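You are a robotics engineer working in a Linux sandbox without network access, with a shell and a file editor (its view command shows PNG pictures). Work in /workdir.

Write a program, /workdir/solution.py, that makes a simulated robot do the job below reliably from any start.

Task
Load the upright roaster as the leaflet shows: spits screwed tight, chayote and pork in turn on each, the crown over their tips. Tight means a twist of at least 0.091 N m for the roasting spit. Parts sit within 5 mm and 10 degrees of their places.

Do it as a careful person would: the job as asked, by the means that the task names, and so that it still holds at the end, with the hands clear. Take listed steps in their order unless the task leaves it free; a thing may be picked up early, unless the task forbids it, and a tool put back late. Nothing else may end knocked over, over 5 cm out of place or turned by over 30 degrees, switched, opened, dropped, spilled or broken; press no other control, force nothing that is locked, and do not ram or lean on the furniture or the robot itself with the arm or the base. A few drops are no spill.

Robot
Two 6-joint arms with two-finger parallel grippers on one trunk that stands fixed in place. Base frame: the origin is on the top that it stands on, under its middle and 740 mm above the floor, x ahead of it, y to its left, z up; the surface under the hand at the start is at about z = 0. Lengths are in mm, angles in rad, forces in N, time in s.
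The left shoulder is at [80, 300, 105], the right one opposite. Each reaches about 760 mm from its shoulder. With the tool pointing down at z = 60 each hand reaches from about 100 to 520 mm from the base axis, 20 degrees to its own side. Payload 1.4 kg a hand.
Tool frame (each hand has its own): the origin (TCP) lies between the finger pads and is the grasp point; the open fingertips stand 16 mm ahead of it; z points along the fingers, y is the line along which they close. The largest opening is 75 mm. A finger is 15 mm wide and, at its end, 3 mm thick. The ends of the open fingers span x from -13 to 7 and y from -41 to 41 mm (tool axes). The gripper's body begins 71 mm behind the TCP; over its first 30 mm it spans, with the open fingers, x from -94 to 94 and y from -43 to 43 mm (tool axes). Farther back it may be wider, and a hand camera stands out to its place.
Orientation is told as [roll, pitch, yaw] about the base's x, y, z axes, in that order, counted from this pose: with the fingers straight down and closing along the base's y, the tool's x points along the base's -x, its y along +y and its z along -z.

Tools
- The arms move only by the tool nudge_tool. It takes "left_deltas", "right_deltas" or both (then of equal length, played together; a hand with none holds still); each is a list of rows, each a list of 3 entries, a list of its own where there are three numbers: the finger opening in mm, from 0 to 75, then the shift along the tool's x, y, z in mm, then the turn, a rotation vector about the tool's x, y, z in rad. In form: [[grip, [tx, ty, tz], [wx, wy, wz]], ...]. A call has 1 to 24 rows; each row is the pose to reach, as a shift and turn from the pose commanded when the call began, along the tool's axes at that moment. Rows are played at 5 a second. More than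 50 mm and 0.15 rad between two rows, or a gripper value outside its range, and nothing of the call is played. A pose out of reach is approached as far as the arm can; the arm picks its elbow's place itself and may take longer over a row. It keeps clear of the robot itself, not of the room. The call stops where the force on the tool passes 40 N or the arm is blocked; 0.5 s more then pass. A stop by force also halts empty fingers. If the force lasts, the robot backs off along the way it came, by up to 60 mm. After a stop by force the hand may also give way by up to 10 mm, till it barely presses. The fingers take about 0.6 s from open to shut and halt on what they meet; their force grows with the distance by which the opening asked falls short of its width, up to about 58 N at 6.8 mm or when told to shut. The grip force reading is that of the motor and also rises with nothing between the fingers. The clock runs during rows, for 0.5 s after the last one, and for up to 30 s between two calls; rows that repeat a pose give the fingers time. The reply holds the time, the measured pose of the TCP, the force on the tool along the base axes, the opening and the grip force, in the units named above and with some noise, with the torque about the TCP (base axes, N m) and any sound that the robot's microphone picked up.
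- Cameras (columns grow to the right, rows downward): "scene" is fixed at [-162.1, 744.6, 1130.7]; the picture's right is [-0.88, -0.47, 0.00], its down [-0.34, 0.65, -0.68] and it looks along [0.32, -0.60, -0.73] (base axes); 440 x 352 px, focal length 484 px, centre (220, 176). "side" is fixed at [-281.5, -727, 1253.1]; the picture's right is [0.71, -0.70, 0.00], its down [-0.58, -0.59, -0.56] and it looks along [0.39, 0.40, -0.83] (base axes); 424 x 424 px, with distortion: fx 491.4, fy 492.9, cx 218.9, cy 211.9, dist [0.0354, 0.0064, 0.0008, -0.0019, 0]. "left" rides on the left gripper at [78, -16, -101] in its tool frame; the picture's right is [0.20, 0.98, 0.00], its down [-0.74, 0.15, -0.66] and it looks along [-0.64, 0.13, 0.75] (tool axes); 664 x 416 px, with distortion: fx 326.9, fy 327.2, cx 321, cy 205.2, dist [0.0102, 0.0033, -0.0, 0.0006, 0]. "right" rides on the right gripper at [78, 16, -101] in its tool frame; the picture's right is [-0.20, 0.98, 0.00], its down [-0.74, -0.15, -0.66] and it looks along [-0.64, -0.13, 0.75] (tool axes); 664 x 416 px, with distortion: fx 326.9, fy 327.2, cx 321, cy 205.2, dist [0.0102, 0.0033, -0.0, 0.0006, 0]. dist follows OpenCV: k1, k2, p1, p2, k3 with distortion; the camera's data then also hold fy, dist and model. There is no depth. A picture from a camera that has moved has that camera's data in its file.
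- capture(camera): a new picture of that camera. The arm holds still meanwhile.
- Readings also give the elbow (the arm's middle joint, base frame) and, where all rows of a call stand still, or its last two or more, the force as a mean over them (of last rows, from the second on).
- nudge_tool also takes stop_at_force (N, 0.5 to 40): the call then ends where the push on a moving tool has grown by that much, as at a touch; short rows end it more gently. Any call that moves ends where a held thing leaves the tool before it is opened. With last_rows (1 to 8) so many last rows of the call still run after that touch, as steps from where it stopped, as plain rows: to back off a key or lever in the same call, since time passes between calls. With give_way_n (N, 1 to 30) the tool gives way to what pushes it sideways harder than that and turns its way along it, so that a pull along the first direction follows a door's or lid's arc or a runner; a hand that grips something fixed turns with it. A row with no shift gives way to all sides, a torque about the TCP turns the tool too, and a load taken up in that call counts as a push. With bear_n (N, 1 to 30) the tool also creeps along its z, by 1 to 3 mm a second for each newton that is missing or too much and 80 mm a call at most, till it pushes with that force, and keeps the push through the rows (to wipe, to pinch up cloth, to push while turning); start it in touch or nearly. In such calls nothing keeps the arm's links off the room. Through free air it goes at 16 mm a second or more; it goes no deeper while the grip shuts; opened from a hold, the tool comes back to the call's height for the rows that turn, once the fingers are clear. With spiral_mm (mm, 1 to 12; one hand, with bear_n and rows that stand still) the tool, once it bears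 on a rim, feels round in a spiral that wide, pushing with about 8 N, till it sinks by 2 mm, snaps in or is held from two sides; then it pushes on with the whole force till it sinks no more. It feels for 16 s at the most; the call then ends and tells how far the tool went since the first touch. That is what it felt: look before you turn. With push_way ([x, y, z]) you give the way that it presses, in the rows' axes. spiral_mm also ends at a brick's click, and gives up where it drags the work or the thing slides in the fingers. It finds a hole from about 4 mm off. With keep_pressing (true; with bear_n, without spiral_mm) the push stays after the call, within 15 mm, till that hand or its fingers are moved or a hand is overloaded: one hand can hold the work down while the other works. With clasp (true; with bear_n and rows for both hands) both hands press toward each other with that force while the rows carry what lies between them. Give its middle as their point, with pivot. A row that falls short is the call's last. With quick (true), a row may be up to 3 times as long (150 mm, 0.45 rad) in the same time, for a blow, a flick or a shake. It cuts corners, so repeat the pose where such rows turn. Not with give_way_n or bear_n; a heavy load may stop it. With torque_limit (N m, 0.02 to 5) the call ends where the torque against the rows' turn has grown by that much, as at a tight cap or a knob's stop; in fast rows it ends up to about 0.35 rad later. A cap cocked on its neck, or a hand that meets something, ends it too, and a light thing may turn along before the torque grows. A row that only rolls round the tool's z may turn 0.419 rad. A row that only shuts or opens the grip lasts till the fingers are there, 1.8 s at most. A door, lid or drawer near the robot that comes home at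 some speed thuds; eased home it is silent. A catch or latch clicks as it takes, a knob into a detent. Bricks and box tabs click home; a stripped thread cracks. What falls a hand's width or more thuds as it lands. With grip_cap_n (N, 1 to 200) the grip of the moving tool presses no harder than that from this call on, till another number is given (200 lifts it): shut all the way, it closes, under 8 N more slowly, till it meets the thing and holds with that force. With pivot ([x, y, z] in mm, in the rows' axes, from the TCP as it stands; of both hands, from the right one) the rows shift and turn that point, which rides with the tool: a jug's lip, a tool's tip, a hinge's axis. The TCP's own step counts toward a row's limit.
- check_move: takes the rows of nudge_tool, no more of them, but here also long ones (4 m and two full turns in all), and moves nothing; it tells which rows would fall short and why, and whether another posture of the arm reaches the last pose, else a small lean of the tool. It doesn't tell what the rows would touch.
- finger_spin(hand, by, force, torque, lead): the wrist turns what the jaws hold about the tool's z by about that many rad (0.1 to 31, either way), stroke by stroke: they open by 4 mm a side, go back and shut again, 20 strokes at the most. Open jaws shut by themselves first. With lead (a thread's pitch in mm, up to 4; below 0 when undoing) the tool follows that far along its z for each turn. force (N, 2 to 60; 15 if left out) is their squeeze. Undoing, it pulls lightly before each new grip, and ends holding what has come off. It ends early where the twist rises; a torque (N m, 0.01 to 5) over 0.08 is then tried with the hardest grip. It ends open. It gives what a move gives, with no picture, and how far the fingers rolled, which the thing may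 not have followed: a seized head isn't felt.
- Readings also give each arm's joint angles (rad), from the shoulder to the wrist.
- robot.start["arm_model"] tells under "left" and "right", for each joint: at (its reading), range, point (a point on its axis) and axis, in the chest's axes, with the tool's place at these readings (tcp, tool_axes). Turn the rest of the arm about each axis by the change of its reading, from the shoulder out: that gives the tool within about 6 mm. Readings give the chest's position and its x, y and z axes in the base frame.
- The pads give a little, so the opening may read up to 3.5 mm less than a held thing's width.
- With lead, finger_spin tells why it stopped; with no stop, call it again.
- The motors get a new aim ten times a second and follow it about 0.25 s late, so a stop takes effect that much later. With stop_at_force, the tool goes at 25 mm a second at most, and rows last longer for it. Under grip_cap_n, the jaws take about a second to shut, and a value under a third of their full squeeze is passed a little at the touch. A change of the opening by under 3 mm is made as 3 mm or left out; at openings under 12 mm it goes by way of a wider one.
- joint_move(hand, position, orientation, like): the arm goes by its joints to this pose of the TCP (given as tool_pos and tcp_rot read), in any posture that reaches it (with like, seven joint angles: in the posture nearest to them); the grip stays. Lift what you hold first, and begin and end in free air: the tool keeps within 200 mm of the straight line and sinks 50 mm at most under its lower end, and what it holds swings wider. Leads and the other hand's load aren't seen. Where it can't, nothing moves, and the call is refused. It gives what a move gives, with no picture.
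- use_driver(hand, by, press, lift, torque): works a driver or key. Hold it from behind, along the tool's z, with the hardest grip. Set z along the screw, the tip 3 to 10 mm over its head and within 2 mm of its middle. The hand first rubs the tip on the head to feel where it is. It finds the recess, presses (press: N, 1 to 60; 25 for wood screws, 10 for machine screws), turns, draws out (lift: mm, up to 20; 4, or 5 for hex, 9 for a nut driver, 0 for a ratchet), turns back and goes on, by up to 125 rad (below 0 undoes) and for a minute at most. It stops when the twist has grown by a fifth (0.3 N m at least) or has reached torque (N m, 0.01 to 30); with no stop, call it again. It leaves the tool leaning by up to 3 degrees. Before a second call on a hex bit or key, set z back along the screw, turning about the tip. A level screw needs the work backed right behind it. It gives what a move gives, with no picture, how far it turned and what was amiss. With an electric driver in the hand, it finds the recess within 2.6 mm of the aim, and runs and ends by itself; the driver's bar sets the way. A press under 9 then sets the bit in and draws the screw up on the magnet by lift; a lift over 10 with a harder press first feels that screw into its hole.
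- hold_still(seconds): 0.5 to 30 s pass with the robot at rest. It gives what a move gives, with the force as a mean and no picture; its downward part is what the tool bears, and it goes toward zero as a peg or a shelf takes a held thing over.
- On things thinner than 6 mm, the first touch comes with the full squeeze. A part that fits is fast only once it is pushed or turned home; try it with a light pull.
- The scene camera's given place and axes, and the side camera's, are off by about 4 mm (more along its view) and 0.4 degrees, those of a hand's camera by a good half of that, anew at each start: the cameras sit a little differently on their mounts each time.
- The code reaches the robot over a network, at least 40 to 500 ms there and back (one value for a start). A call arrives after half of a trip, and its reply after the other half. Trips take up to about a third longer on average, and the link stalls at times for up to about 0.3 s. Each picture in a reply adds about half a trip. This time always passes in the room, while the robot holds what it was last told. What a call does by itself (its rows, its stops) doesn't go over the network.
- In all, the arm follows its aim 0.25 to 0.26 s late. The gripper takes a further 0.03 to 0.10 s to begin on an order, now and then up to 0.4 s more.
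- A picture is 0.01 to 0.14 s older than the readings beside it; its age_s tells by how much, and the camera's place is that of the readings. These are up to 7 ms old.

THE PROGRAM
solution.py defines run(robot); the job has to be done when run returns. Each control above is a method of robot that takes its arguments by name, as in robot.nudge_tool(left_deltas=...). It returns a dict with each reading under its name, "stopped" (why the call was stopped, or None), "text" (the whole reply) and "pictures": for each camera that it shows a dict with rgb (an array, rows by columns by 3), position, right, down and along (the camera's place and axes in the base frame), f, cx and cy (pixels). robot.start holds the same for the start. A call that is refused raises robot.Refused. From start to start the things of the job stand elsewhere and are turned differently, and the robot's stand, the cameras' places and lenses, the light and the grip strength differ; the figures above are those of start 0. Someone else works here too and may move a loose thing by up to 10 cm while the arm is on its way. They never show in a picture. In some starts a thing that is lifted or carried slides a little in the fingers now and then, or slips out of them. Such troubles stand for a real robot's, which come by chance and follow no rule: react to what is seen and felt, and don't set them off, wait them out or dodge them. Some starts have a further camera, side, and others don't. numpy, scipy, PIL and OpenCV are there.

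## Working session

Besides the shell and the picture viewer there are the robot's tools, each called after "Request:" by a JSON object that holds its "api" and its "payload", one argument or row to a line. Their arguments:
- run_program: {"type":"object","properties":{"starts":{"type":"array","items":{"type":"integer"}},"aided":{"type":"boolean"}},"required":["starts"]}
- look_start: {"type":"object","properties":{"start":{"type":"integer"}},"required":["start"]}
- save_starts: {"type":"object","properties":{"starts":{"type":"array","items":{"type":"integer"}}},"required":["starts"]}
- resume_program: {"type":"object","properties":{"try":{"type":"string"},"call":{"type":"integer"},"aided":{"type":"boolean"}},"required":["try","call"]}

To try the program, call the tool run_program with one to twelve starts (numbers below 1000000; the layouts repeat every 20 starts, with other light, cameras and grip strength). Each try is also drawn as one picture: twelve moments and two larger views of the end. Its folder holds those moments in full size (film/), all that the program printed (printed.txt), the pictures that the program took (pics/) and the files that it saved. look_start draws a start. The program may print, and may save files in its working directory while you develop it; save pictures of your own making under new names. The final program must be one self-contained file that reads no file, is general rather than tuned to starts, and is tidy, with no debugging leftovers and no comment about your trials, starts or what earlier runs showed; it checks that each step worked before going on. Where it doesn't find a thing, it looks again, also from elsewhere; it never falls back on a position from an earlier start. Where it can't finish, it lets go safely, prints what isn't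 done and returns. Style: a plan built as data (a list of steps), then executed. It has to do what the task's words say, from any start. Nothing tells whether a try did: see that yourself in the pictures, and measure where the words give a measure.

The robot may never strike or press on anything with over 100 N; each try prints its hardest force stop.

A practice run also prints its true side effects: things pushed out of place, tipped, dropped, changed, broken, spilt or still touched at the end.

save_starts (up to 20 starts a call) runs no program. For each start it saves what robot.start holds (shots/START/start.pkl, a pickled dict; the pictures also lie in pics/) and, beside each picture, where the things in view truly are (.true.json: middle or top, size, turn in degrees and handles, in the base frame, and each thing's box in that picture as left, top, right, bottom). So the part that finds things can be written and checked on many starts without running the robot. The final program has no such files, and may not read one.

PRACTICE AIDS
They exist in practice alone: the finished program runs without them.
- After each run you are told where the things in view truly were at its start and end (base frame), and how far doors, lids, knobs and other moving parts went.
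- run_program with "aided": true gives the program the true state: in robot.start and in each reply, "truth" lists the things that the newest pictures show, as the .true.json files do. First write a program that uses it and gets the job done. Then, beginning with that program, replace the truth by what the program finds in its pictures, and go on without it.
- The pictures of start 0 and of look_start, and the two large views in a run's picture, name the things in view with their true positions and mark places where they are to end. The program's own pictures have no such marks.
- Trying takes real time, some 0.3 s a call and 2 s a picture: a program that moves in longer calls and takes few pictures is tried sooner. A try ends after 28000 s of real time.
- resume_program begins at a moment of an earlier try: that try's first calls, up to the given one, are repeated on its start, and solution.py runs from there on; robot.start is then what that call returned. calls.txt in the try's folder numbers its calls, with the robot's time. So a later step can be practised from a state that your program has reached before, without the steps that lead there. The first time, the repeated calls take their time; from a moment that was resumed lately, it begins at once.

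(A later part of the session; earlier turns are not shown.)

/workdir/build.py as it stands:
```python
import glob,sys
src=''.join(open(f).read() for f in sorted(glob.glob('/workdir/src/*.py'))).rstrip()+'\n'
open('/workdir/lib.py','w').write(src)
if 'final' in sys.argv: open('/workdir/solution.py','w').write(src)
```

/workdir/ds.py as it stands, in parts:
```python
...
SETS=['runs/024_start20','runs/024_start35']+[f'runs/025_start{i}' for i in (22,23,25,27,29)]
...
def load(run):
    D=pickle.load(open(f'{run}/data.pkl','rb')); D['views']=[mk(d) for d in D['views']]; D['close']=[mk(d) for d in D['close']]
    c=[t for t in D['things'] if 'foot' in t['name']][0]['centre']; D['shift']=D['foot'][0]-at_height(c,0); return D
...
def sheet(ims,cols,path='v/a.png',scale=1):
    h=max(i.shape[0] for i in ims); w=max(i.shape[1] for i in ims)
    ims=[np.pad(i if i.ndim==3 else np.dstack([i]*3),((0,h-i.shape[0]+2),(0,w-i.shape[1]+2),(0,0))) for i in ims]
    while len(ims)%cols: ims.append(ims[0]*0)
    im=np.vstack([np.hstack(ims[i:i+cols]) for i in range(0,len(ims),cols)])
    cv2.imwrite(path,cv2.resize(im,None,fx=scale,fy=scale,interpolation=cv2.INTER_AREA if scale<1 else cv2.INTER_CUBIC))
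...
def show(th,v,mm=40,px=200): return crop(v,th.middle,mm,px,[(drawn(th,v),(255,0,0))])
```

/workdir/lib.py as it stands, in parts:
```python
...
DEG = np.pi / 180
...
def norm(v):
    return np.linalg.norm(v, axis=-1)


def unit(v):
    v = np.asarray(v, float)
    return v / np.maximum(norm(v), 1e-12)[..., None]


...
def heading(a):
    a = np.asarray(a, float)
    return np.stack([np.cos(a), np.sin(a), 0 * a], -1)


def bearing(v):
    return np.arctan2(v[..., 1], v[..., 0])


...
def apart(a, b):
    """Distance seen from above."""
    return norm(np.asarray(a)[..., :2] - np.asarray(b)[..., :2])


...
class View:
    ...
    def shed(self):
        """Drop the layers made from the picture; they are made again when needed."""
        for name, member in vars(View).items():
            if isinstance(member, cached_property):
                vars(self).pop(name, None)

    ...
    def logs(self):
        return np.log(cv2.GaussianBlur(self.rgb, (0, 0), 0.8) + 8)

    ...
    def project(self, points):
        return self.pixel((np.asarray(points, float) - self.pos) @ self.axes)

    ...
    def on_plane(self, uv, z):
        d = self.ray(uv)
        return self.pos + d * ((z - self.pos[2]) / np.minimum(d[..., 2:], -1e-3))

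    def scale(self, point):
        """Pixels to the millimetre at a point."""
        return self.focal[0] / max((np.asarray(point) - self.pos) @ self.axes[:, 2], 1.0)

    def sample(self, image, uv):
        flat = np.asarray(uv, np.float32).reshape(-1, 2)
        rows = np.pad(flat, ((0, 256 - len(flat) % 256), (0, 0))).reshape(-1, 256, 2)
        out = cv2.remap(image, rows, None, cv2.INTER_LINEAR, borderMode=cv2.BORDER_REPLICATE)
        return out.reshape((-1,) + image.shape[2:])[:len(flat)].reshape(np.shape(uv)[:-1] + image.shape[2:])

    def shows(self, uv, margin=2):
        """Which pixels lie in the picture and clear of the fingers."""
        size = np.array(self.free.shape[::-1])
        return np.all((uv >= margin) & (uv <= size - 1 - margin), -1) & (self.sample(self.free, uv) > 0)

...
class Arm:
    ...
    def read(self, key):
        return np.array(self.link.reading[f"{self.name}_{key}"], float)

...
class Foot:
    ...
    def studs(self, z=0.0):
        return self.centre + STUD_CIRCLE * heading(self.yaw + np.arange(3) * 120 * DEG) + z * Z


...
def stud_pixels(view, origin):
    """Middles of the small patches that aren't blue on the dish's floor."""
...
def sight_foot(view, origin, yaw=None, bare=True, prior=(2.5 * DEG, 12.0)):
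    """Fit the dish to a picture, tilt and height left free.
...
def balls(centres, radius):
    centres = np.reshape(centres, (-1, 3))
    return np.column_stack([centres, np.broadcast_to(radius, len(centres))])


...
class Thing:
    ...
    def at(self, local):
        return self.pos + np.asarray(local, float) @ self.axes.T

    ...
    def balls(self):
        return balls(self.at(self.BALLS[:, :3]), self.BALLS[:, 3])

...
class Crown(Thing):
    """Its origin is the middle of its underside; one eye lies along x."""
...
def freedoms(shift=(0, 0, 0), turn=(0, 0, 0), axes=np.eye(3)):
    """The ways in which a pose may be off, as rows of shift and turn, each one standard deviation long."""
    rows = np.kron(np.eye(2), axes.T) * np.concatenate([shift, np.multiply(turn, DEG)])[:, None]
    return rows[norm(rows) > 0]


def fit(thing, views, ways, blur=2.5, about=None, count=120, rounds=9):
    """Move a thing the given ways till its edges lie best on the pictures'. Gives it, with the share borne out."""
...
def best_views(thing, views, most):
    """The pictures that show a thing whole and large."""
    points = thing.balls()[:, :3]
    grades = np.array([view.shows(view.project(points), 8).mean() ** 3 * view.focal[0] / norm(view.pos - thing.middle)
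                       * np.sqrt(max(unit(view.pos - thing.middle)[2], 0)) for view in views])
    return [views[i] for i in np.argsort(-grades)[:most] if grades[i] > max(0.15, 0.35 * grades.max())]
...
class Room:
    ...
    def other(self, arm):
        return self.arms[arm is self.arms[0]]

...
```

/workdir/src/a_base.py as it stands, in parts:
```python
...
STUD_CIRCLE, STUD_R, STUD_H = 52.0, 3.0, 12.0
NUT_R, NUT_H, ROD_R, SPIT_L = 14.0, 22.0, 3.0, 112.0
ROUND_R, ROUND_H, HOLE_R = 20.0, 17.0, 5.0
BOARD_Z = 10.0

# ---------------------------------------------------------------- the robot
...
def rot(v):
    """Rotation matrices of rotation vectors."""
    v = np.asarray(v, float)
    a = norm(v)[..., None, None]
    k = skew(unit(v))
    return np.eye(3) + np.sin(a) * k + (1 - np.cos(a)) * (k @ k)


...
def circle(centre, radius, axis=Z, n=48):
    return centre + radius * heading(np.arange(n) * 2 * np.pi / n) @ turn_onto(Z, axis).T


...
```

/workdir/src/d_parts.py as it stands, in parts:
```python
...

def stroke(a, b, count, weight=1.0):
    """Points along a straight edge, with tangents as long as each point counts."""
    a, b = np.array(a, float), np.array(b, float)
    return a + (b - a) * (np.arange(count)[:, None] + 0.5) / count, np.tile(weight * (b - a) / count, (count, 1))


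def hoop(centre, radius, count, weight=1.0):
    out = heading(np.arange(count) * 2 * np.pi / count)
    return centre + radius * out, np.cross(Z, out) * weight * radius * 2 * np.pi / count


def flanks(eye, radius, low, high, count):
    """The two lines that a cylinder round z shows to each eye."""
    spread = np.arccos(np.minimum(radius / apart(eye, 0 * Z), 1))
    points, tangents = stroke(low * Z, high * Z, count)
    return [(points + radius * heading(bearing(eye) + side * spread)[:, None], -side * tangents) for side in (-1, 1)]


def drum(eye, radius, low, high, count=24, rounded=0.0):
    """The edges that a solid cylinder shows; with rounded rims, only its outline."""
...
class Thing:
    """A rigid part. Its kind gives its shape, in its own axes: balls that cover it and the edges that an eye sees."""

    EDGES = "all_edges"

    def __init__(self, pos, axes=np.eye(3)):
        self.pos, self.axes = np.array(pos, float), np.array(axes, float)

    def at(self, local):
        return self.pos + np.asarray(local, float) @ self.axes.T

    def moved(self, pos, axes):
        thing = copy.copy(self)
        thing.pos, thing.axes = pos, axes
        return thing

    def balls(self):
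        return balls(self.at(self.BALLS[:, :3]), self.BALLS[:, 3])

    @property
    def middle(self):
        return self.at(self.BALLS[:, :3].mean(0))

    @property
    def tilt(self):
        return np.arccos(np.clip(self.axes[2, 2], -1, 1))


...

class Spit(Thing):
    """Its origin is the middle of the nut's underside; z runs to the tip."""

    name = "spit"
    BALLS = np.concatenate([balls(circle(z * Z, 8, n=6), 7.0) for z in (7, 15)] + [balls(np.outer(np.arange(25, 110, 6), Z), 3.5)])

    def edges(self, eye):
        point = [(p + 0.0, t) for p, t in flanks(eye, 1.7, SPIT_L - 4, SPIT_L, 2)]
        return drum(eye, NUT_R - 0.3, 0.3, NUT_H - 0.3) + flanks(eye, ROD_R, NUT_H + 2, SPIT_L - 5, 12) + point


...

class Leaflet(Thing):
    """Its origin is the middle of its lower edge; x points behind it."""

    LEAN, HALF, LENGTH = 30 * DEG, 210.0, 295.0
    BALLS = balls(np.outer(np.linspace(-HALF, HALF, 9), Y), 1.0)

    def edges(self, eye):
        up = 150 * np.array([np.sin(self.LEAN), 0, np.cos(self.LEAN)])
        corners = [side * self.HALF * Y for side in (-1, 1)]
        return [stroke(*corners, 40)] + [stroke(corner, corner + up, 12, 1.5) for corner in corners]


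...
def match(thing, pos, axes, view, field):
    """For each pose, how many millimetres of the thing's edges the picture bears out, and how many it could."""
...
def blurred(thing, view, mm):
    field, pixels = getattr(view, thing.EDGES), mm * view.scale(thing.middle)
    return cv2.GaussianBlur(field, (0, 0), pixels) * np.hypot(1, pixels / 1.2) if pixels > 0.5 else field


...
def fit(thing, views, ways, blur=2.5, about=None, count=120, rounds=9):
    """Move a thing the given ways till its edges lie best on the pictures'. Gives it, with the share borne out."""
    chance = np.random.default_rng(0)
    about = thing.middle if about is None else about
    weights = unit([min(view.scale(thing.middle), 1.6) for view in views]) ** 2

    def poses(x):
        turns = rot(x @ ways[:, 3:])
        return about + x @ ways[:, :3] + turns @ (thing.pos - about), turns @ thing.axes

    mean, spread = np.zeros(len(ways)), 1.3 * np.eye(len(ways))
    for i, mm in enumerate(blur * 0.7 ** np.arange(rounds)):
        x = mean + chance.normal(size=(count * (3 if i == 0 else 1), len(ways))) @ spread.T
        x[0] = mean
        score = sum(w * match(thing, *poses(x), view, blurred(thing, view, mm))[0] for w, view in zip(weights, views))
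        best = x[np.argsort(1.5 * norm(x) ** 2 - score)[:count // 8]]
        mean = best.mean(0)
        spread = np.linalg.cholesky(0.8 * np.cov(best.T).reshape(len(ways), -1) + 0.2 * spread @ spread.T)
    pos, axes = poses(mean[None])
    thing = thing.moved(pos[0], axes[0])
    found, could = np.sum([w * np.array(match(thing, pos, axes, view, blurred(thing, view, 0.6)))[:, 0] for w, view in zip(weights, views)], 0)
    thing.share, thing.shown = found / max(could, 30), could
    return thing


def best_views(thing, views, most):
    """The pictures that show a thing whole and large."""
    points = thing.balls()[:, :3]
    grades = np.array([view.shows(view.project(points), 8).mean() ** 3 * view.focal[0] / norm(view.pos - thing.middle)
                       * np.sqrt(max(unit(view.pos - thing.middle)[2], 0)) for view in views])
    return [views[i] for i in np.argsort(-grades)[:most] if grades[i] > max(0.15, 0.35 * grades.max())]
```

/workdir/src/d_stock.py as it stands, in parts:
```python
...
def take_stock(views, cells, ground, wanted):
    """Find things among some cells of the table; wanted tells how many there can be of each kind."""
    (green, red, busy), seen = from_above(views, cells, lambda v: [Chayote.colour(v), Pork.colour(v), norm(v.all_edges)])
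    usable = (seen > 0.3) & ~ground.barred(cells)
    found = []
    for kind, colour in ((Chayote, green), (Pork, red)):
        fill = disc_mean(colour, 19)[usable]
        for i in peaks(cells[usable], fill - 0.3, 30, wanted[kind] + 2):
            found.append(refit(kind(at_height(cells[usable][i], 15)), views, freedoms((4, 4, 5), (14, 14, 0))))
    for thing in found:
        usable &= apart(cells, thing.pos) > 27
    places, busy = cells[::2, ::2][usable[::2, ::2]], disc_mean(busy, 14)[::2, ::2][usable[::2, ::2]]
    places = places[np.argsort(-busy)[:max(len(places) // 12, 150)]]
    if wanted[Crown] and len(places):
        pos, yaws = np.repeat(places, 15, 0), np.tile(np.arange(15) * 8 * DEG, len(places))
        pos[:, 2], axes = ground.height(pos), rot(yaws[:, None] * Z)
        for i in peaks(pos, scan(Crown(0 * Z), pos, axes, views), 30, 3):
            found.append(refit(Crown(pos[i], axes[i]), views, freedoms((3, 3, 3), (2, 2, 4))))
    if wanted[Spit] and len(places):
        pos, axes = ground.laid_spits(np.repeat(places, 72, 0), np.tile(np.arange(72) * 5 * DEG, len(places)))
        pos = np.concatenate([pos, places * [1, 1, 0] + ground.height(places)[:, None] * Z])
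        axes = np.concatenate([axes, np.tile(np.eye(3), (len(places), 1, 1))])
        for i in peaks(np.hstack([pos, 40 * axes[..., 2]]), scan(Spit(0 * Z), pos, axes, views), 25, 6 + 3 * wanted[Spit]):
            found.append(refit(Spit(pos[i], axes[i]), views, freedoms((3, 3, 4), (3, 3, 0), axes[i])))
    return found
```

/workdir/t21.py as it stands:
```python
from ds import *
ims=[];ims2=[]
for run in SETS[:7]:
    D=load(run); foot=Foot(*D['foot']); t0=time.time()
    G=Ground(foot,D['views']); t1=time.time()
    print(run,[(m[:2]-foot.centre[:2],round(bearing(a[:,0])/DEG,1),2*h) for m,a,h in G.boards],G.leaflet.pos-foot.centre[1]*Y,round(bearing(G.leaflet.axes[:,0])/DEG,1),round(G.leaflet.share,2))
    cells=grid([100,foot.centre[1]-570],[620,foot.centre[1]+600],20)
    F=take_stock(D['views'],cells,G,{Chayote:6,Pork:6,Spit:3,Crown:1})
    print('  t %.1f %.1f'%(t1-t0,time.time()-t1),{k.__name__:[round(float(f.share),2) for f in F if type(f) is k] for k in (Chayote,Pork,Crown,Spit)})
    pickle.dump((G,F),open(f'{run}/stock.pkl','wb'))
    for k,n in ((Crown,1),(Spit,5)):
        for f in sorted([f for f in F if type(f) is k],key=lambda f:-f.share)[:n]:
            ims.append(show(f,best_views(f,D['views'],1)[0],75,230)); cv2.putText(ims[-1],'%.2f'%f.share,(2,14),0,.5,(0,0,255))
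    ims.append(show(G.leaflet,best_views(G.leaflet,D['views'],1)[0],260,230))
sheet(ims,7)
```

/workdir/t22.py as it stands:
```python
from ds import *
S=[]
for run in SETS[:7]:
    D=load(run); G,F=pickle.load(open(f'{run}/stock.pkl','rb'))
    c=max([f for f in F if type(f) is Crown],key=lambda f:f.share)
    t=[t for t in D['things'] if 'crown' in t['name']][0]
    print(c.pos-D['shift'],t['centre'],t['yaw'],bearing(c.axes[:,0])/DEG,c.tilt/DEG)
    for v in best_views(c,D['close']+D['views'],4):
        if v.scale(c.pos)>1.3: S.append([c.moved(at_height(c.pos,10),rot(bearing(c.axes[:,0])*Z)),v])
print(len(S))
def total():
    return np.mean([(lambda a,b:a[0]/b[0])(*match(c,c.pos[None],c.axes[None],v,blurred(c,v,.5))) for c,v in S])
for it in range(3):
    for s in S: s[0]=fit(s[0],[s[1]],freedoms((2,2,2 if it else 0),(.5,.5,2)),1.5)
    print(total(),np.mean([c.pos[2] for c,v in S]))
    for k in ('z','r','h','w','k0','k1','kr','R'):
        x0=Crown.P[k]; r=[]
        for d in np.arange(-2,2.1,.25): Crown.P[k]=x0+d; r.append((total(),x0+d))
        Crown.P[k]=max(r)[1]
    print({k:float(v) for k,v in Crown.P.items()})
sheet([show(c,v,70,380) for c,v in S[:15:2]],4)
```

```bash
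cd /workdir; cat > t24.py <<'E'
from ds import *
import lib
for r in sorted(glob.glob('runs/01[0-9]_start*/log.pkl')):
    try: L=pickle.load(open(r,'rb'))
    except Exception as e: continue
    out=set()
    for n,k,o in L:
        T=o.get('truth',[]); f=[t for t in T if 'foot' in t['name']]
        for t in T:
            if f and 'spit' in t['name'] and t['tilt']<3 and 62<t['centre'][2]<68 and apart(t['centre'],f[0]['centre'])<70: out.add((tuple(t['centre']),tuple(f[0]['centre']),round(float(apart(t['centre'],f[0]['centre'])),1)))
    if out: print(r,out)
R=[]
for run in SETS:
    D=load(run); foot=Foot(*D['foot'])
    for v in D['views']:
        if v.scale(foot.centre)<1 or not v.shows(v.project(foot.studs(14)),20).all(): continue
        s=sight_foot(v,foot.centre,foot.yaw)
        if s and s['studs']==3 and s['rim']>70:
            uv=stud_pixels(v,s['origin'])
            if len(uv)==3:
                p=v.on_plane(uv,s['origin'][2]+14); R.append(apart(p,p.mean(0)).mean())
        v.shed()
print(len(R),np.mean(R),np.std(R))
E
python3 t24.py
```

```text
runs/016_start4/log.pkl {((318.0, 100.0, 66.0), (344.0, 55.0, 11.0), 52.0), ((318.0, 100.0, 67.0), (344.0, 55.0, 11.0), 52.0), ((319.0, 100.0, 67.0), (344.0, 55.0, 11.0), 51.5), ((318.0, 100.0, 65.0), (344.0, 55.0, 11.0), 52.0)}
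runs/017_start4/log.pkl {((318.0, 100.0, 64.0), (344.0, 55.0, 11.0), 52.0), ((318.0, 101.0, 64.0), (344.0, 56.0, 11.0), 52.0), ((318.0, 100.0, 65.0), (344.0, 55.0, 11.0), 52.0), ((319.0, 101.0, 64.0), (344.0, 56.0, 11.0), 51.5), ((319.0, 101.0, 64.0), (344.0, 55.0, 11.0), 52.4)}
runs/018_start4/log.pkl {((318.0, 100.0, 65.0), (344.0, 55.0, 11.0), 52.0)}
59 52.0547260620518 0.12927731934263081
```

```bash
cd /workdir; cat > t23.py <<'E'
from ds import *
Crown.P.update(z=3.5,r=12,h=4.5,w=6,k0=14,k1=30,kr=12,R=52)
S=[]
for run in SETS[:7]:
    D=load(run); G,F=pickle.load(open(f'{run}/stock.pkl','rb'))
    c=max([f for f in F if type(f) is Crown],key=lambda f:f.share)
    for v in D['close']+D['views']:
        if v.scale(c.pos)>1.2 and v.shows(v.project(c.balls()[:,:3])).mean()>.7: S.append((unit(v.pos-c.pos)[2],v.scale(c.pos),c,v))
S.sort(key=lambda s:s[0]); print([(round(s[0],2),round(s[1],1)) for s in S])
ims=[]
for _,_,c,v in S[:3]+sorted(S,key=lambda s:-s[1])[:3]:
    f=fit(c,[v],freedoms((3,3,5),(1,1,2)),2,count=200,rounds=12); ims.append(show(f,v,65,560))
sheet(ims,3)
E
python3 t23.py | sed 's/np.float64//g'
```

```text
[((0.56), (1.3)), ((0.62), (1.3)), ((0.67), (1.7)), ((0.76), (1.6)), ((0.81), (1.7)), ((0.82), (1.7)), ((0.83), (1.8)), ((0.85), (1.5)), ((0.85), (1.7)), ((0.86), (1.8)), ((0.88), (1.5)), ((0.89), (1.8)), ((0.9), (1.5)), ((0.9), (1.5)), ((0.92), (1.5)), ((0.93), (1.4)), ((0.93), (1.5)), ((0.94), (1.4))]
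```

View /workdir/v/a.png

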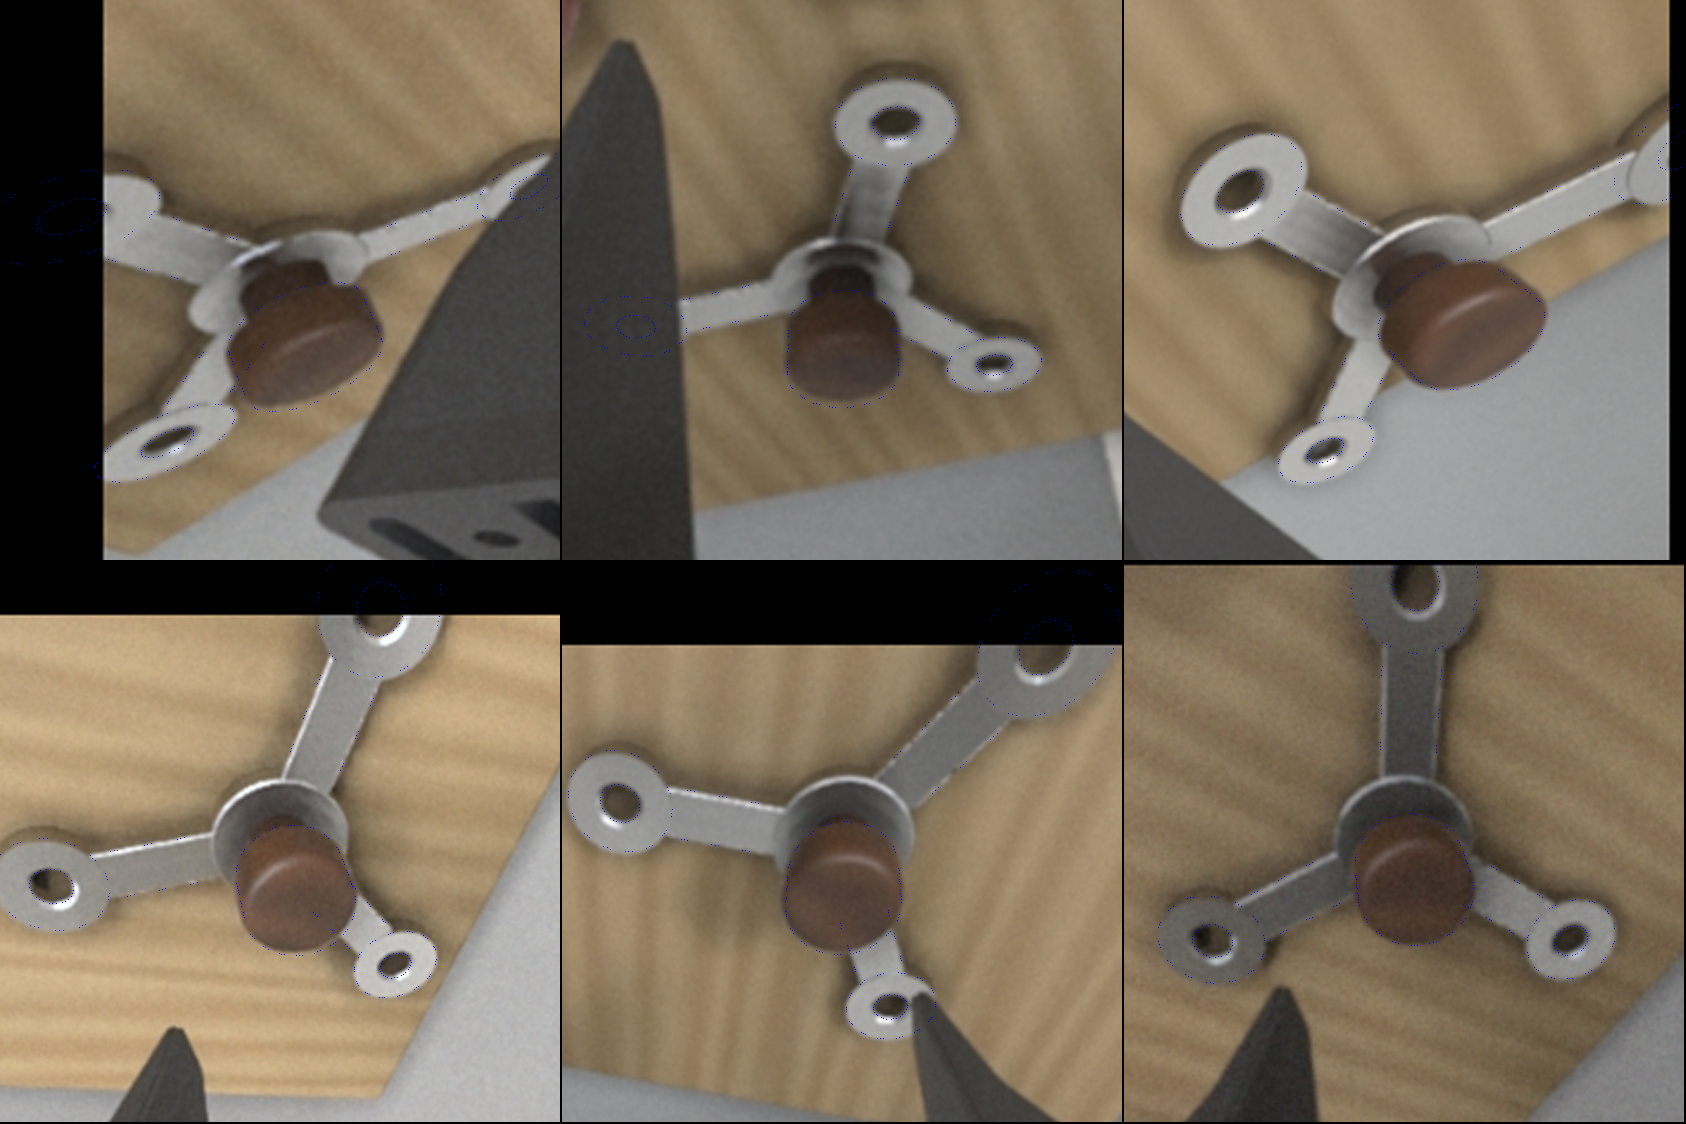

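```bash
cd /workdir; sed -i "s/^S=\[\]/S=[]; Crown.P.update(z=6,r=12,h=4.5,w=6,k0=17,k1=30,kr=12,R=52)/; s/'kr','R')/'kr')/; s/(2,2,2 if it else 0)/(2,2,3)/; s/for k in ('z',/for k in (/" t22.py; python3 t22.py | tail -6
```

```text
0.5500740056673664 13.456409109523438
{'z': 6.0, 'r': 12.0, 'h': 4.25, 'w': 6.25, 'k0': 15.5, 'k1': 30.5, 'kr': 12.25, 'R': 52.0, 'hub': 14.0, 'hz': 5.0}
0.5669747720515885 13.010801710075519
{'z': 6.0, 'r': 12.0, 'h': 4.25, 'w': 6.25, 'k0': 16.25, 'k1': 30.5, 'kr': 12.25, 'R': 52.0, 'hub': 14.0, 'hz': 5.0}
0.5691675907502085 12.906656459161429
{'z': 6.0, 'r': 12.0, 'h': 4.25, 'w': 6.25, 'k0': 16.25, 'k1': 30.5, 'kr': 12.25, 'R': 52.0, 'hub': 14.0, 'hz': 5.0}
```

```bash
cd /workdir; cat > t25.py <<'E'
from ds import *
for run in SETS[:7]:
    D=load(run); G,F=pickle.load(open(f'{run}/stock.pkl','rb')); out=[]
    for f in F:
        if not isinstance(f,Round) or f.share<.3: continue
        t=min([t for t in D['things'] if 'round' in t['name']],key=lambda t:apart(t['centre'],f.pos))
        out.append((int(f.pos[1]),int(f.pos[0]),round(float(f.pos[2]-t['centre'][2]+.5),1)))
    print(run[-7:],int(D['foot'][0][1]),' '.join('(%d,%d):%+.0f'%(x,y,e) for y,x,e in sorted(out)))
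    s=[]
    for f in sorted([f for f in F if type(f) is Spit],key=lambda f:-f.share)[:4]:
        T=[t for t in D['things'] if 'spit' in t['name'] and apart(t['centre'],f.at(56*Z))<12]
        if T: s.append((f.at(56*Z)-T[0]['centre']-D['shift'],round(f.tilt/DEG-T[0]['tilt'])))
    print('      spits',s)
E
python3 t25.py | sed 's/np.float64//g; s/array//g'
```

```text
start20 -151 (175,-550):-1 (357,-535):+2 (298,-533):-0 (326,-443):-2 (230,-385):-2 (349,-379):-2 (215,-6):+2 (290,1):+4 (152,80):-1 (188,218):+0 (295,262):+1 (231,294):-2
      spits [(([ 2.77,  4.48, -1.63]), 2), (([ 3.25,  4.77, -0.48]), -1)]
start35 -256 (366,-655):-0 (161,-627):+1 (324,-541):+0 (325,-461):-0 (167,-449):-2 (240,-396):-1 (149,-81):-0 (272,-69):+1 (179,-16):-1 (269,97):+6 (219,149):+2 (277,162):-1
      spits [(([-0.18,  1.23,  1.74]), -1), (([-2.64,  4.8 ,  1.36]), -1)]
start22 44 (290,-366):+3 (198,-331):+1 (355,-316):+1 (157,-208):+1 (394,-180):+1 (325,-161):-1 (181,193):+0 (189,257):+1 (259,273):+0 (254,351):-1 (166,414):+1 (239,479):-1
      spits [(([1.26, 2.09, 3.25]), -2), (([ 3.77,  3.68, -6.61]), 0)]
start23 -97 (171,-520):+3 (247,-500):+2 (388,-471):+1 (324,-389):-1 (235,-376):-1 (325,-309):-1 (263,99):+3 (176,122):+0 (243,176):-1 (326,189):-1 (159,208):+0 (284,346):-1
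      spits [(([ 3.22,  3.67, -0.07]), 0), (([3.04, 1.1 , 0.8 ]), -1)]
start25 -44 (324,-421):+4 (176,-391):+0 (324,-340):+2 (324,-260):+1 (150,-245):-1 (277,-199):+2 (280,93):+2 (171,123):+1 (306,241):+0 (205,259):-1 (181,343):+2 (302,362):+1
      spits [(([ 0.88,  1.94, -0.08]), -1), (([ 0.97,  0.13, -0.08]), 0), (([2.05, 2.39, 1.44]), 0)]
start27 -102 (333,-502):+1 (396,-498):+0 (224,-492):+1 (185,-405):-0 (324,-391):+2 (175,-312):-2 (161,63):+0 (232,97):+3 (306,107):+2 (148,182):-0 (218,198):+0 (291,278):+1
      spits [(([-3.09,  3.06,  0.53]), -1), (([-2.84,  4.59, -2.4 ]), 1)]
start29 -143 (259,-558):+3 (435,-549):+2 (342,-520):+0 (300,-436):-1 (356,-372):-0 (210,-283):+1 (314,-5):+2 (223,45):+2 (286,120):+2 (149,170):+2 (215,272):+0 (302,280):-3
      spits [(([ 1.53,  2.53, -0.94]), -1), (([-0.97,  9.  , -3.56]), 3)]
```

```bash
cd /workdir; python3 - <<'E'
s=open('src/d_parts.py').read()
i=s.index('class Spit(Thing)'); j=s.index('class Leaflet')
s=s[:i]+'''class Nut(Thing):
    BALLS = np.concatenate([balls(circle(z * Z, 8, n=6), 7.0) for z in (7, 15)])

    def edges(self, eye):
        return drum(eye, NUT_R - 0.3, 0.3, NUT_H - 0.3)


class Rod(Thing):
    BALLS = balls(np.outer(np.arange(25, 110, 6), Z), 3.5)

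    def edges(self, eye):
        return flanks(eye, ROD_R, NUT_H + 2, SPIT_L - 5, 12) + flanks(eye, ROD_R / 2, SPIT_L - 4, SPIT_L, 2)


class Spit(Thing):
    """Its origin is the middle of the nut's underside; z runs to the tip."""

    name, PARTS = "spit", (Nut, Rod)
    BALLS = np.concatenate([Nut.BALLS, Rod.BALLS])

    def edges(self, eye):
        return Nut.edges(self, eye) + [(p, 0.6 * t) for p, t in Rod.edges(self, eye)]


class Crown(Thing):
    """Its origin is the middle of its underside; one eye lies along x."""

    name = "crown"
    BALLS = np.concatenate([balls(circle(2 * Z, r, n=3), 6.0) for r in (16, 26, 36)] + [balls([[0, 0, 8], [0, 0, 20]], 13)]
                           + [balls(circle(eye, 8, n=6), 4.5) for eye in circle(3 * Z, STUD_CIRCLE, n=3)])

    def edges(self, eye):
        middle = STUD_CIRCLE * X + CROWN_H * Z
        arm = [hoop(middle, 12, 14), hoop(middle, 4.4, 10, 1.5)] + [stroke([18, y, 5], [40, y, 5], 3) for y in (-6.2, 6.2)]
        turns = rot(np.outer(np.arange(3) * 120 * DEG, Z))
        return drum(eye, KNOB_R, 16, KNOB_Z, 18, 2.0) + [(p @ turn.T, t @ turn.T) for turn in turns for p, t in arm]


'''+s[j:]
s=s.replace('''    EDGES = "all_edges"
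''','''    EDGES, PARTS = "all_edges", ()
''')
i=s.index("    found, could = np.sum([w *"); j=s.index("def best_views")
s=s[:i]+'''    thing.share = borne_out(thing, views)
    return thing


def borne_out(thing, views):
    """The share of a thing's edges that the pictures bear out; of the worst part, where it has parts."""
    if thing.PARTS:
        return min(borne_out(part(thing.pos, thing.axes), views) for part in thing.PARTS)
    found, could = 0.0, 1e-9
    for view in views:
        slack = np.concatenate([[0 * Z], circle(0 * Z, 1.2, view.pos - thing.pos, 6)]) * (len(views) > 1)
        a, b = match(thing, thing.pos + slack, np.tile(thing.axes, (7, 1, 1)), view, blurred(thing, view, 0.6))
        weight = min(view.scale(thing.middle), 1.6) ** 2
        found, could = found + weight * a.max(), could + weight * max(b[0], 25)
    return float(found / could)


'''+s[j:]
open('src/d_parts.py','w').write(s)
s=open('src/a_base.py').read()
s=s.replace("BOARD_Z = 10.0\n","CROWN_H, KNOB_R, KNOB_Z = 6.5, 12.0, 30.0\nBOARD_Z = 10.0\n")
open('src/a_base.py','w').write(s)
E
python3 build.py; sed -i 's/^    print(run,\[(m/    if 0: print(run,[(m/; s/\[round(float(f.share),2) for f in F if type(f) is k\]/sorted([round(float(f.share),2) for f in F if type(f) is k])[::-1][:8]/' t21.py; python3 t21.py | sed 's/np.float64//g; s/array//g'
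```

```text
  t 1.2 23.0 {'Chayote': [0.7, 0.6, 0.59, 0.58, 0.5, 0.48], 'Pork': [0.55, 0.53, 0.53, 0.53, 0.5, 0.47], 'Crown': [0.47, 0.11, 0.1], 'Spit': [0.33, 0.27, 0.21, 0.2, 0.18, 0.16, 0.13, 0.09]}
  t 1.0 24.1 {'Chayote': [0.63, 0.55, 0.55, 0.52, 0.51, 0.49], 'Pork': [0.64, 0.58, 0.55, 0.54, 0.54, 0.52, 0.12], 'Crown': [0.44, 0.12, 0.08], 'Spit': [0.33, 0.33, 0.29, 0.1, 0.07, 0.07, 0.06, 0.05]}
  t 1.1 22.4 {'Chayote': [0.63, 0.61, 0.58, 0.57, 0.52, 0.46], 'Pork': [0.61, 0.59, 0.57, 0.57, 0.56, 0.53], 'Crown': [0.41, 0.12, 0.03], 'Spit': [0.4, 0.37, 0.28, 0.15, 0.13, 0.1, 0.07, 0.07]}
  t 1.1 24.8 {'Chayote': [0.65, 0.64, 0.64, 0.61, 0.61, 0.57], 'Pork': [0.61, 0.57, 0.57, 0.55, 0.55, 0.53], 'Crown': [0.47, 0.13, 0.1], 'Spit': [0.38, 0.34, 0.31, 0.2, 0.19, 0.17, 0.1, 0.1]}
  t 1.8 27.0 {'Chayote': [0.65, 0.63, 0.63, 0.62, 0.59, 0.58], 'Pork': [0.61, 0.57, 0.57, 0.55, 0.53, 0.49], 'Crown': [0.41, 0.1, 0.09], 'Spit': [0.35, 0.27, 0.27, 0.16, 0.15, 0.15, 0.12, 0.09]}
  t 1.1 23.5 {'Chayote': [0.66, 0.63, 0.61, 0.61, 0.6, 0.56], 'Pork': [0.6, 0.58, 0.58, 0.57, 0.56, 0.54, 0.24], 'Crown': [0.46, 0.1, 0.08], 'Spit': [0.41, 0.27, 0.22, 0.18, 0.17, 0.16, 0.13, 0.11]}
  t 1.1 22.7 {'Chayote': [0.63, 0.63, 0.62, 0.61, 0.57, 0.53], 'Pork': [0.54, 0.51, 0.51, 0.5, 0.48, 0.47], 'Crown': [0.41, 0.17, 0.13], 'Spit': [0.31, 0.21, 0.2, 0.16, 0.14, 0.12, 0.12, 0.1]}
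```

```bash
cd /workdir; python3 - <<'E'
s=open('src/d_stock.py').read()
s=s.replace('''(3, 3, 0), axes[i])))
    return found
''','''(3, 3, 0), axes[i])))
    kept = []
    for thing in sorted(found, key=lambda thing: -thing.share):
        room_left = sum(type(other) is type(thing) for other in kept) < wanted[type(thing)]
        if room_left and thing.share > thing.LEAST and all(between(thing.balls(), other.balls()) > -4 for other in kept):
            kept.append(thing)
    return kept
''')
open('src/d_stock.py','w').write(s)
s=open('src/d_parts.py').read()
s=s.replace('''def stroke(''','''def between(a, b):
    """The gap between two sets of balls."""
    return np.min(norm(a[..., None, :3] - b[:, :3]) - a[..., None, 3] - b[:, 3], axis=(-1, -2), initial=np.inf)


def stroke(''')
s=s.replace('EDGES, PARTS = "all_edges", ()','EDGES, PARTS, LEAST = "all_edges", (), 0.27')
s=s.replace('name, PARTS = "spit", (Nut, Rod)','name, PARTS, LEAST = "spit", (Nut, Rod), 0.05')
open('src/d_parts.py','w').write(s)
E
python3 build.py; sed -i 's/Spit:3/Spit:4/; s/(Spit,5)/(Spit,4)/; s/for k,n in ((Crown,1),/for k,n in (/; s/(Spit,4)):/(Spit,4),):/; s/^    ims.append(show(G.leaf.*/    while len(ims)%4: ims.append(ims[-1]*0)/; s/sheet(ims,7)/sheet(ims,8)/' t21.py; python3 t21.py | sed 's/np.float64//g; s/array//g; s/.*Crown//'
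```

```text
': [0.47], 'Spit': [0.33, 0.27, 0.21, 0.18]}
': [0.44], 'Spit': [0.33, 0.33, 0.29, 0.1]}
': [0.41], 'Spit': [0.4, 0.37, 0.28, 0.13]}
': [0.47], 'Spit': [0.38, 0.34, 0.31, 0.2]}
': [0.41], 'Spit': [0.35, 0.27, 0.27, 0.16]}
': [0.46], 'Spit': [0.41, 0.27, 0.22, 0.18]}
': [0.41], 'Spit': [0.31, 0.21, 0.2, 0.14]}
```

View /workdir/v/a.png

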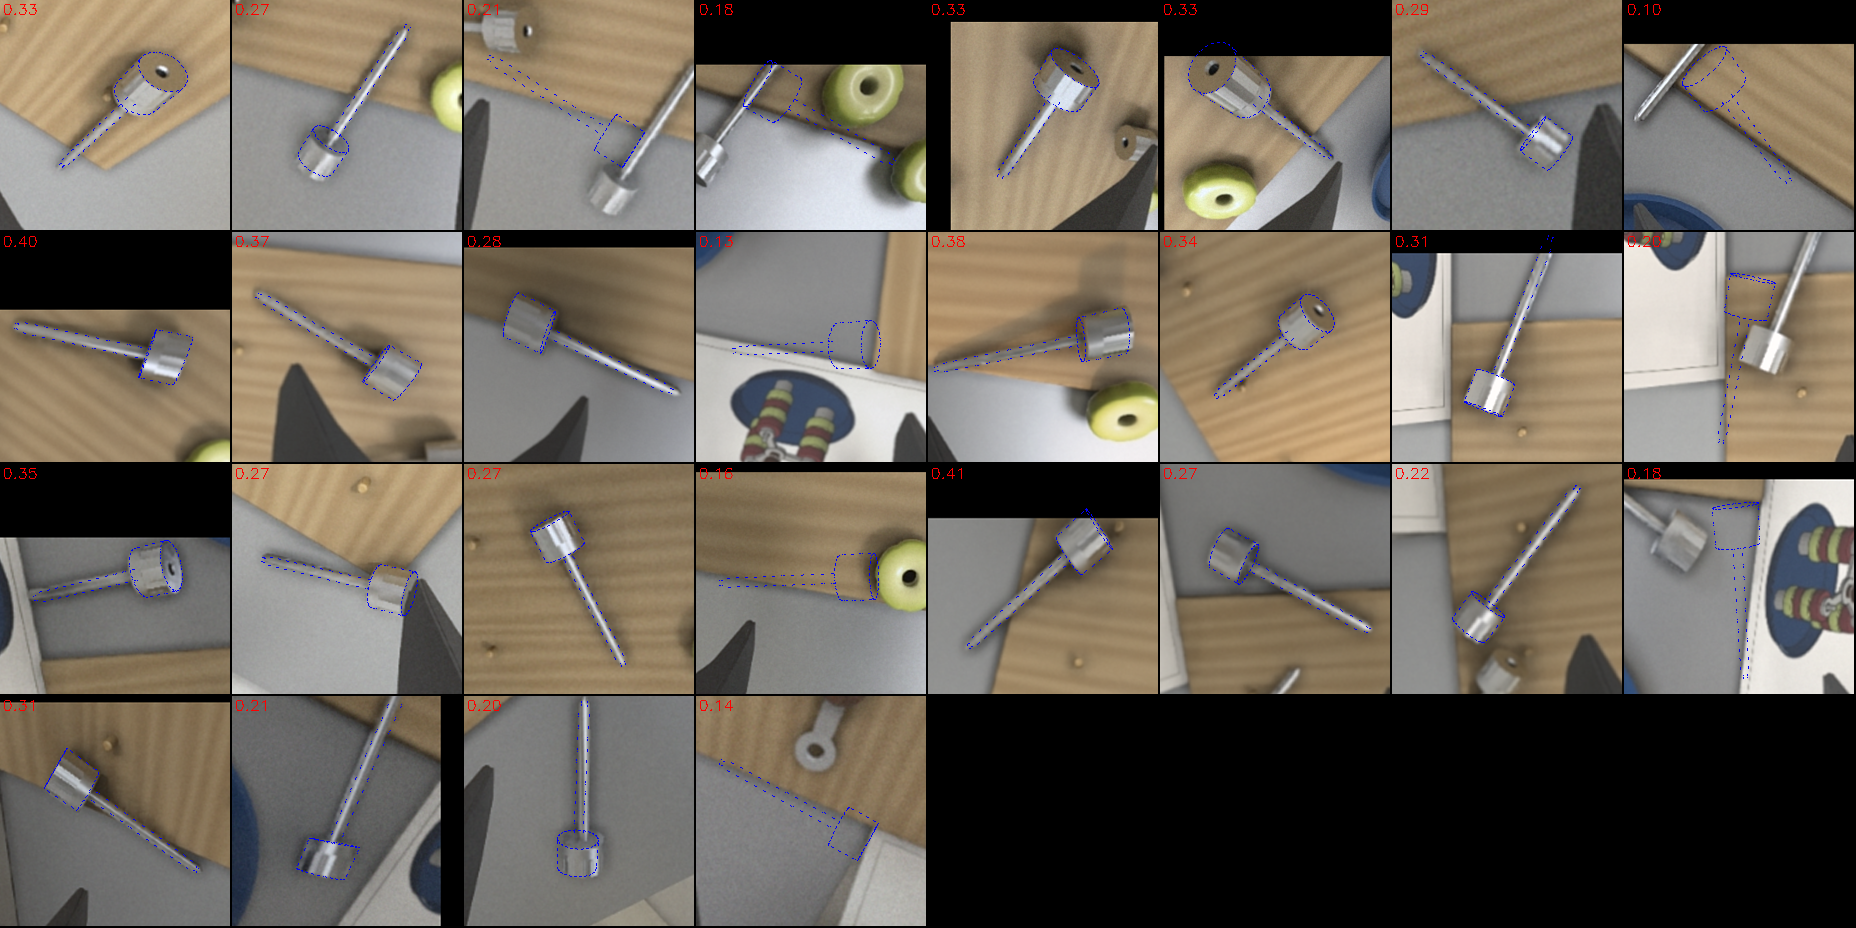

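```bash
cd /workdir; cat > t26.py <<'E'
from ds import *
import lib
def facets(eye):
    p,t=stroke(2*Z,17*Z,3,.6)
    return [(p+NUT_R*heading(bearing(eye)+a*DEG)[:,None],t*(apart(eye,0*Z)>.45*norm(eye))[:,None,None]) for a in (-50,-30,-10,10,30,50)]
class Fac(Nut):
    def edges(s,eye): return facets(eye)
def region(th,v):
    ax=th.axes[:,2]; side=unit(np.cross(ax,v.pos-th.middle)); P=th.at(np.outer(np.arange(30,102,6),Z))
    im=np.dstack([v.logs.mean(2),1.5*v.red,v.blue])
    c=[v.sample(im,v.project(P+k*side)) for k in (-7,-1.5,0,1.5,7)]
    d=np.max([np.minimum(norm(m-c[0]),norm(m-c[4])) for m in c[1:4]],0)
    return np.median(d)
for run in SETS[:7]:
    D=load(run); G,F=pickle.load(open(f'{run}/stock.pkl','rb'))
    for f in F:
        if type(f) is not Spit: continue
        V=best_views(f,D['views'],3); r=[]
        for v in V:
            g=fit(f,[v],freedoms((2.5,2.5,1),(1,1,1.5)),1.5,rounds=6)
            r.append([borne_out(k(g.pos,g.axes),[v]) for k in (Nut,Rod,Fac)]+[region(g,v),v.scale(f.pos)]); v.shed()
        print(run[-2:],'%.2f'%f.share,np.mean(r,0),f.pos.astype(int))
E
python3 t26.py
```

```text
20 0.33 [0.35 0.57 0.26 0.45 1.12] [445 237  27]
20 0.27 [0.35 0.62 0.23 0.5  0.97] [380 335  15]
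20 0.21 [ 0.3   0.21 -0.03  0.08  0.94] [369 298  12]
20 0.18 [0.16 0.31 0.1  0.32 1.13] [355 274  20]
35 0.33 [0.37 0.65 0.24 0.49 1.24] [396  25  27]
35 0.33 [0.37 0.53 0.29 0.44 1.94] [349 -20  27]
35 0.29 [0.33 0.62 0.24 0.34 0.96] [367 220  14]
35 0.10 [ 0.14  0.31 -0.01  0.2   1.23] [344 -86  23]
22 0.40 [0.4  0.75 0.24 0.5  1.29] [321 316  28]
22 0.37 [0.38 0.68 0.29 0.35 1.02] [367 271  26]
22 0.28 [0.3  0.72 0.28 0.39 1.29] [398 472  21]
22 0.13 [0.22 0.27 0.04 0.15 1.01] [507 197  14]
23 0.38 [0.44 0.69 0.3  0.36 1.22] [311 293  26]
23 0.34 [0.36 0.63 0.28 0.35 0.91] [400 162  26]
23 0.31 [0.39 0.57 0.23 0.58 1.04] [504 108  27]
23 0.20 [0.24 0.21 0.05 0.21 1.04] [511  55  18]
25 0.35 [0.36 0.45 0.24 0.21 1.11] [419  52  15]
25 0.27 [0.27 0.44 0.24 0.12 1.14] [512 390  29]
25 0.27 [0.27 0.64 0.26 0.56 1.  ] [416 155  25]
25 0.16 [0.14 0.3  0.07 0.12 1.22] [323 366  23]
27 0.41 [0.43 0.61 0.21 0.24 1.16] [479 209  26]
27 0.27 [0.29 0.65 0.2  0.39 0.93] [484  20  13]
27 0.22 [0.24 0.76 0.24 0.7  0.89] [508 187  26]
27 0.18 [0.2  0.28 0.01 0.14 1.23] [504  50  15]
29 0.31 [0.31 0.63 0.28 0.19 1.12] [499 126  25]
29 0.21 [0.19 0.59 0.25 0.54 0.97] [480 -89  16]
29 0.20 [0.18 0.64 0.24 0.51 0.98] [398 398  15]
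29 0.14 [0.15 0.36 0.05 0.17 0.98] [ 532 -359   25]
```

```bash
cd /workdir; python3 - <<'E'
s=open('src/d_parts.py').read()
s=s.replace('''class Rod(Thing):''','''class Facets(Nut):
    def edges(self, eye):
        points, tangents = stroke(2 * Z, 17 * Z, 2)
        return [(points + NUT_R * heading(bearing(eye) + a * DEG)[:, None], tangents) for a in range(-50, 51, 20)]


class Rod(Thing):''')
s=s.replace('"spit", (Nut, Rod), 0.05','"spit", (Nut, Facets, Rod), 0.05')
s=s.replace("return Nut.edges(self, eye) + [(p, 0.6 * t) for p, t in Rod.edges(self, eye)]","return [edge for part in self.PARTS for edge in part.edges(self, eye)]")
s=s.replace("of the worst part, where it has parts","where it has parts, each must show")
s=s.replace("return min(borne_out(part(thing.pos, thing.axes), views) for part in thing.PARTS)","return float(np.cbrt(np.prod([max(borne_out(part(thing.pos, thing.axes), views), 0) for part in thing.PARTS])))")
s=s.replace("max(b[0], 25)","max(b[0], 15)")
open('src/d_parts.py','w').write(s)
E
python3 build.py; python3 t21.py | sed 's/np.float64//g; s/array//g; s/.*Crown//'; python3 t25.py | grep spits | sed 's/np.float64//g; s/array//g'
```

```text
': [0.47], 'Spit': [0.4, 0.39, 0.3, 0.22]}
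': [0.44], 'Spit': [0.41, 0.4, 0.4, 0.18]}
': [0.41], 'Spit': [0.47, 0.46, 0.4, 0.08]}
': [0.47], 'Spit': [0.45, 0.43, 0.4, 0.12]}
': [0.41], 'Spit': [0.39, 0.33, 0.32, 0.21]}
': [0.46], 'Spit': [0.4, 0.36, 0.35, 0.22]}
': [0.41], 'Spit': [0.38, 0.33, 0.31, 0.19]}
      spits [(([1.91, 1.35, 0.58]), 1), (([ 3.08,  4.24, -0.91]), 2)]
      spits [(([-0.2 ,  1.34,  1.83]), -1), (([-2.76,  4.74,  1.54]), 0)]
      spits [(([1.19, 2.16, 3.49]), -2), (([ 3.78,  3.69, -6.63]), 0)]
      spits [(([ 3.27,  3.75, -0.23]), 0), (([2.74, 0.84, 0.73]), -1)]
      spits [(([ 0.95,  1.75, -0.07]), -1), (([1.56, 3.17, 1.76]), -3), (([ 0.92,  0.14, -0.15]), 0)]
      spits [(([-2.97,  4.58, -2.25]), 1), (([-2.99,  3.19,  0.52]), -1)]
      spits [(([ 1.58,  2.49, -1.37]), -1), (([-0.97,  9.11, -3.11]), 2)]
```

```bash
cd /workdir; sed -i 's/(Nut, Facets, Rod), 0.05/(Nut, Facets, Rod), 0.24/' src/d_parts.py; python3 build.py; cat > t27.py <<'E'
from ds import *
class Peg(Thing):
    BALLS=balls(5*Z,4.); H=9;R=3
    def edges(s,eye): return drum(eye,s.R,0,s.H,12)
ims=[]
for run in SETS[:7]:
    D=load(run); G,F=pickle.load(open(f'{run}/stock.pkl','rb'))
    m,a,h=max(G.boards,key=lambda b:b[0][1]); o=[]
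    for dy in (-82,0,82):
        p=Peg(m+[115,dy,10]); V=best_views(p,D['views']+D['close'],3)
        p=fit(p,V,freedoms((4,4,0)),2); o.append((p.pos[:2]-m[:2],round(p.share,2)))
        if dy==0: ims.append(show(p,V[0],15,160))
    print(o)
sheet(ims,7)
E
python3 t27.py | sed 's/array//g'
```

```text
[(([114.33, -83.03]), 0.02), (([114.57,   0.92]), 0.09), (([116.07,  81.75]), 0.07)]
[(([115.01, -82.05]), 0.05), (([116.95,  -0.18]), 0.01), (([113.59,  87.59]), 0.18)]
[(([114.8 , -80.95]), 0.04), (([116.76,  -1.32]), 0.02), (([114.41,  82.05]), 0.04)]
[(([116.09, -80.87]), 0.07), (([115.74,  -4.  ]), 0.2), (([114.62,  78.71]), 0.11)]
[(([116.31, -82.56]), 0.05), (([114.82,  -0.87]), 0.06), (([111.99,  88.47]), 0.35)]
[(([114.79, -78.86]), 0.11), (([116.71,  -0.06]), 0.08), (([115.19,  82.12]), 0.05)]
[(([114.71, -82.89]), 0.03), (([114.54,  -1.4 ]), 0.05), (([114.59,  83.13]), 0.05)]
```

View /workdir/v/a.png

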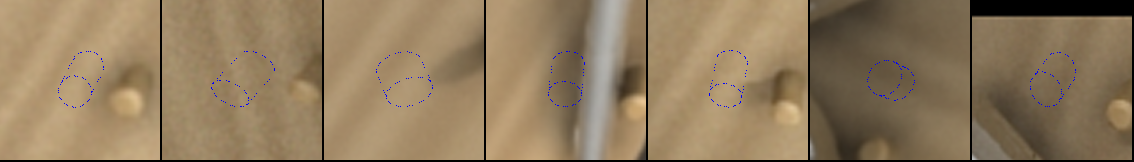

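```bash
cd /workdir; sed -i 's/(-82,0,82)/(-70,10,90)/; s/dy==0/dy==10/; s/(4,4,0)),2)/(6,6,0)),1.5,count=400)/' t27.py;  python3 t27.py | sed 's/array//g'
```

```text
[(([108.6, -71. ]), 0.4), (([111.01,  10.04]), 0.26), (([109.98,  90.3 ]), 0.26)]
[(([115.51, -72.23]), 0.16), (([111.52,  12.72]), 0.19), (([112.98,  87.79]), 0.19)]
[(([109.49, -68.73]), 0.27), (([110.41,  11.24]), 0.24), (([110.74,  93.07]), 0.33)]
[(([111.64, -72.2 ]), 0.32), (([113.29,   8.48]), 0.18), (([113.34,  90.32]), 0.29)]
[(([111.82, -69.88]), 0.25), (([110.35,   7.94]), 0.23), (([111.89,  88.75]), 0.35)]
[(([112.58, -69.32]), 0.29), (([111.28,  11.98]), 0.27), (([109.74,  91.29]), 0.31)]
[(([108.61, -70.89]), 0.21), (([110.26,  12.53]), 0.33), (([111.06,  92.15]), 0.35)]
```

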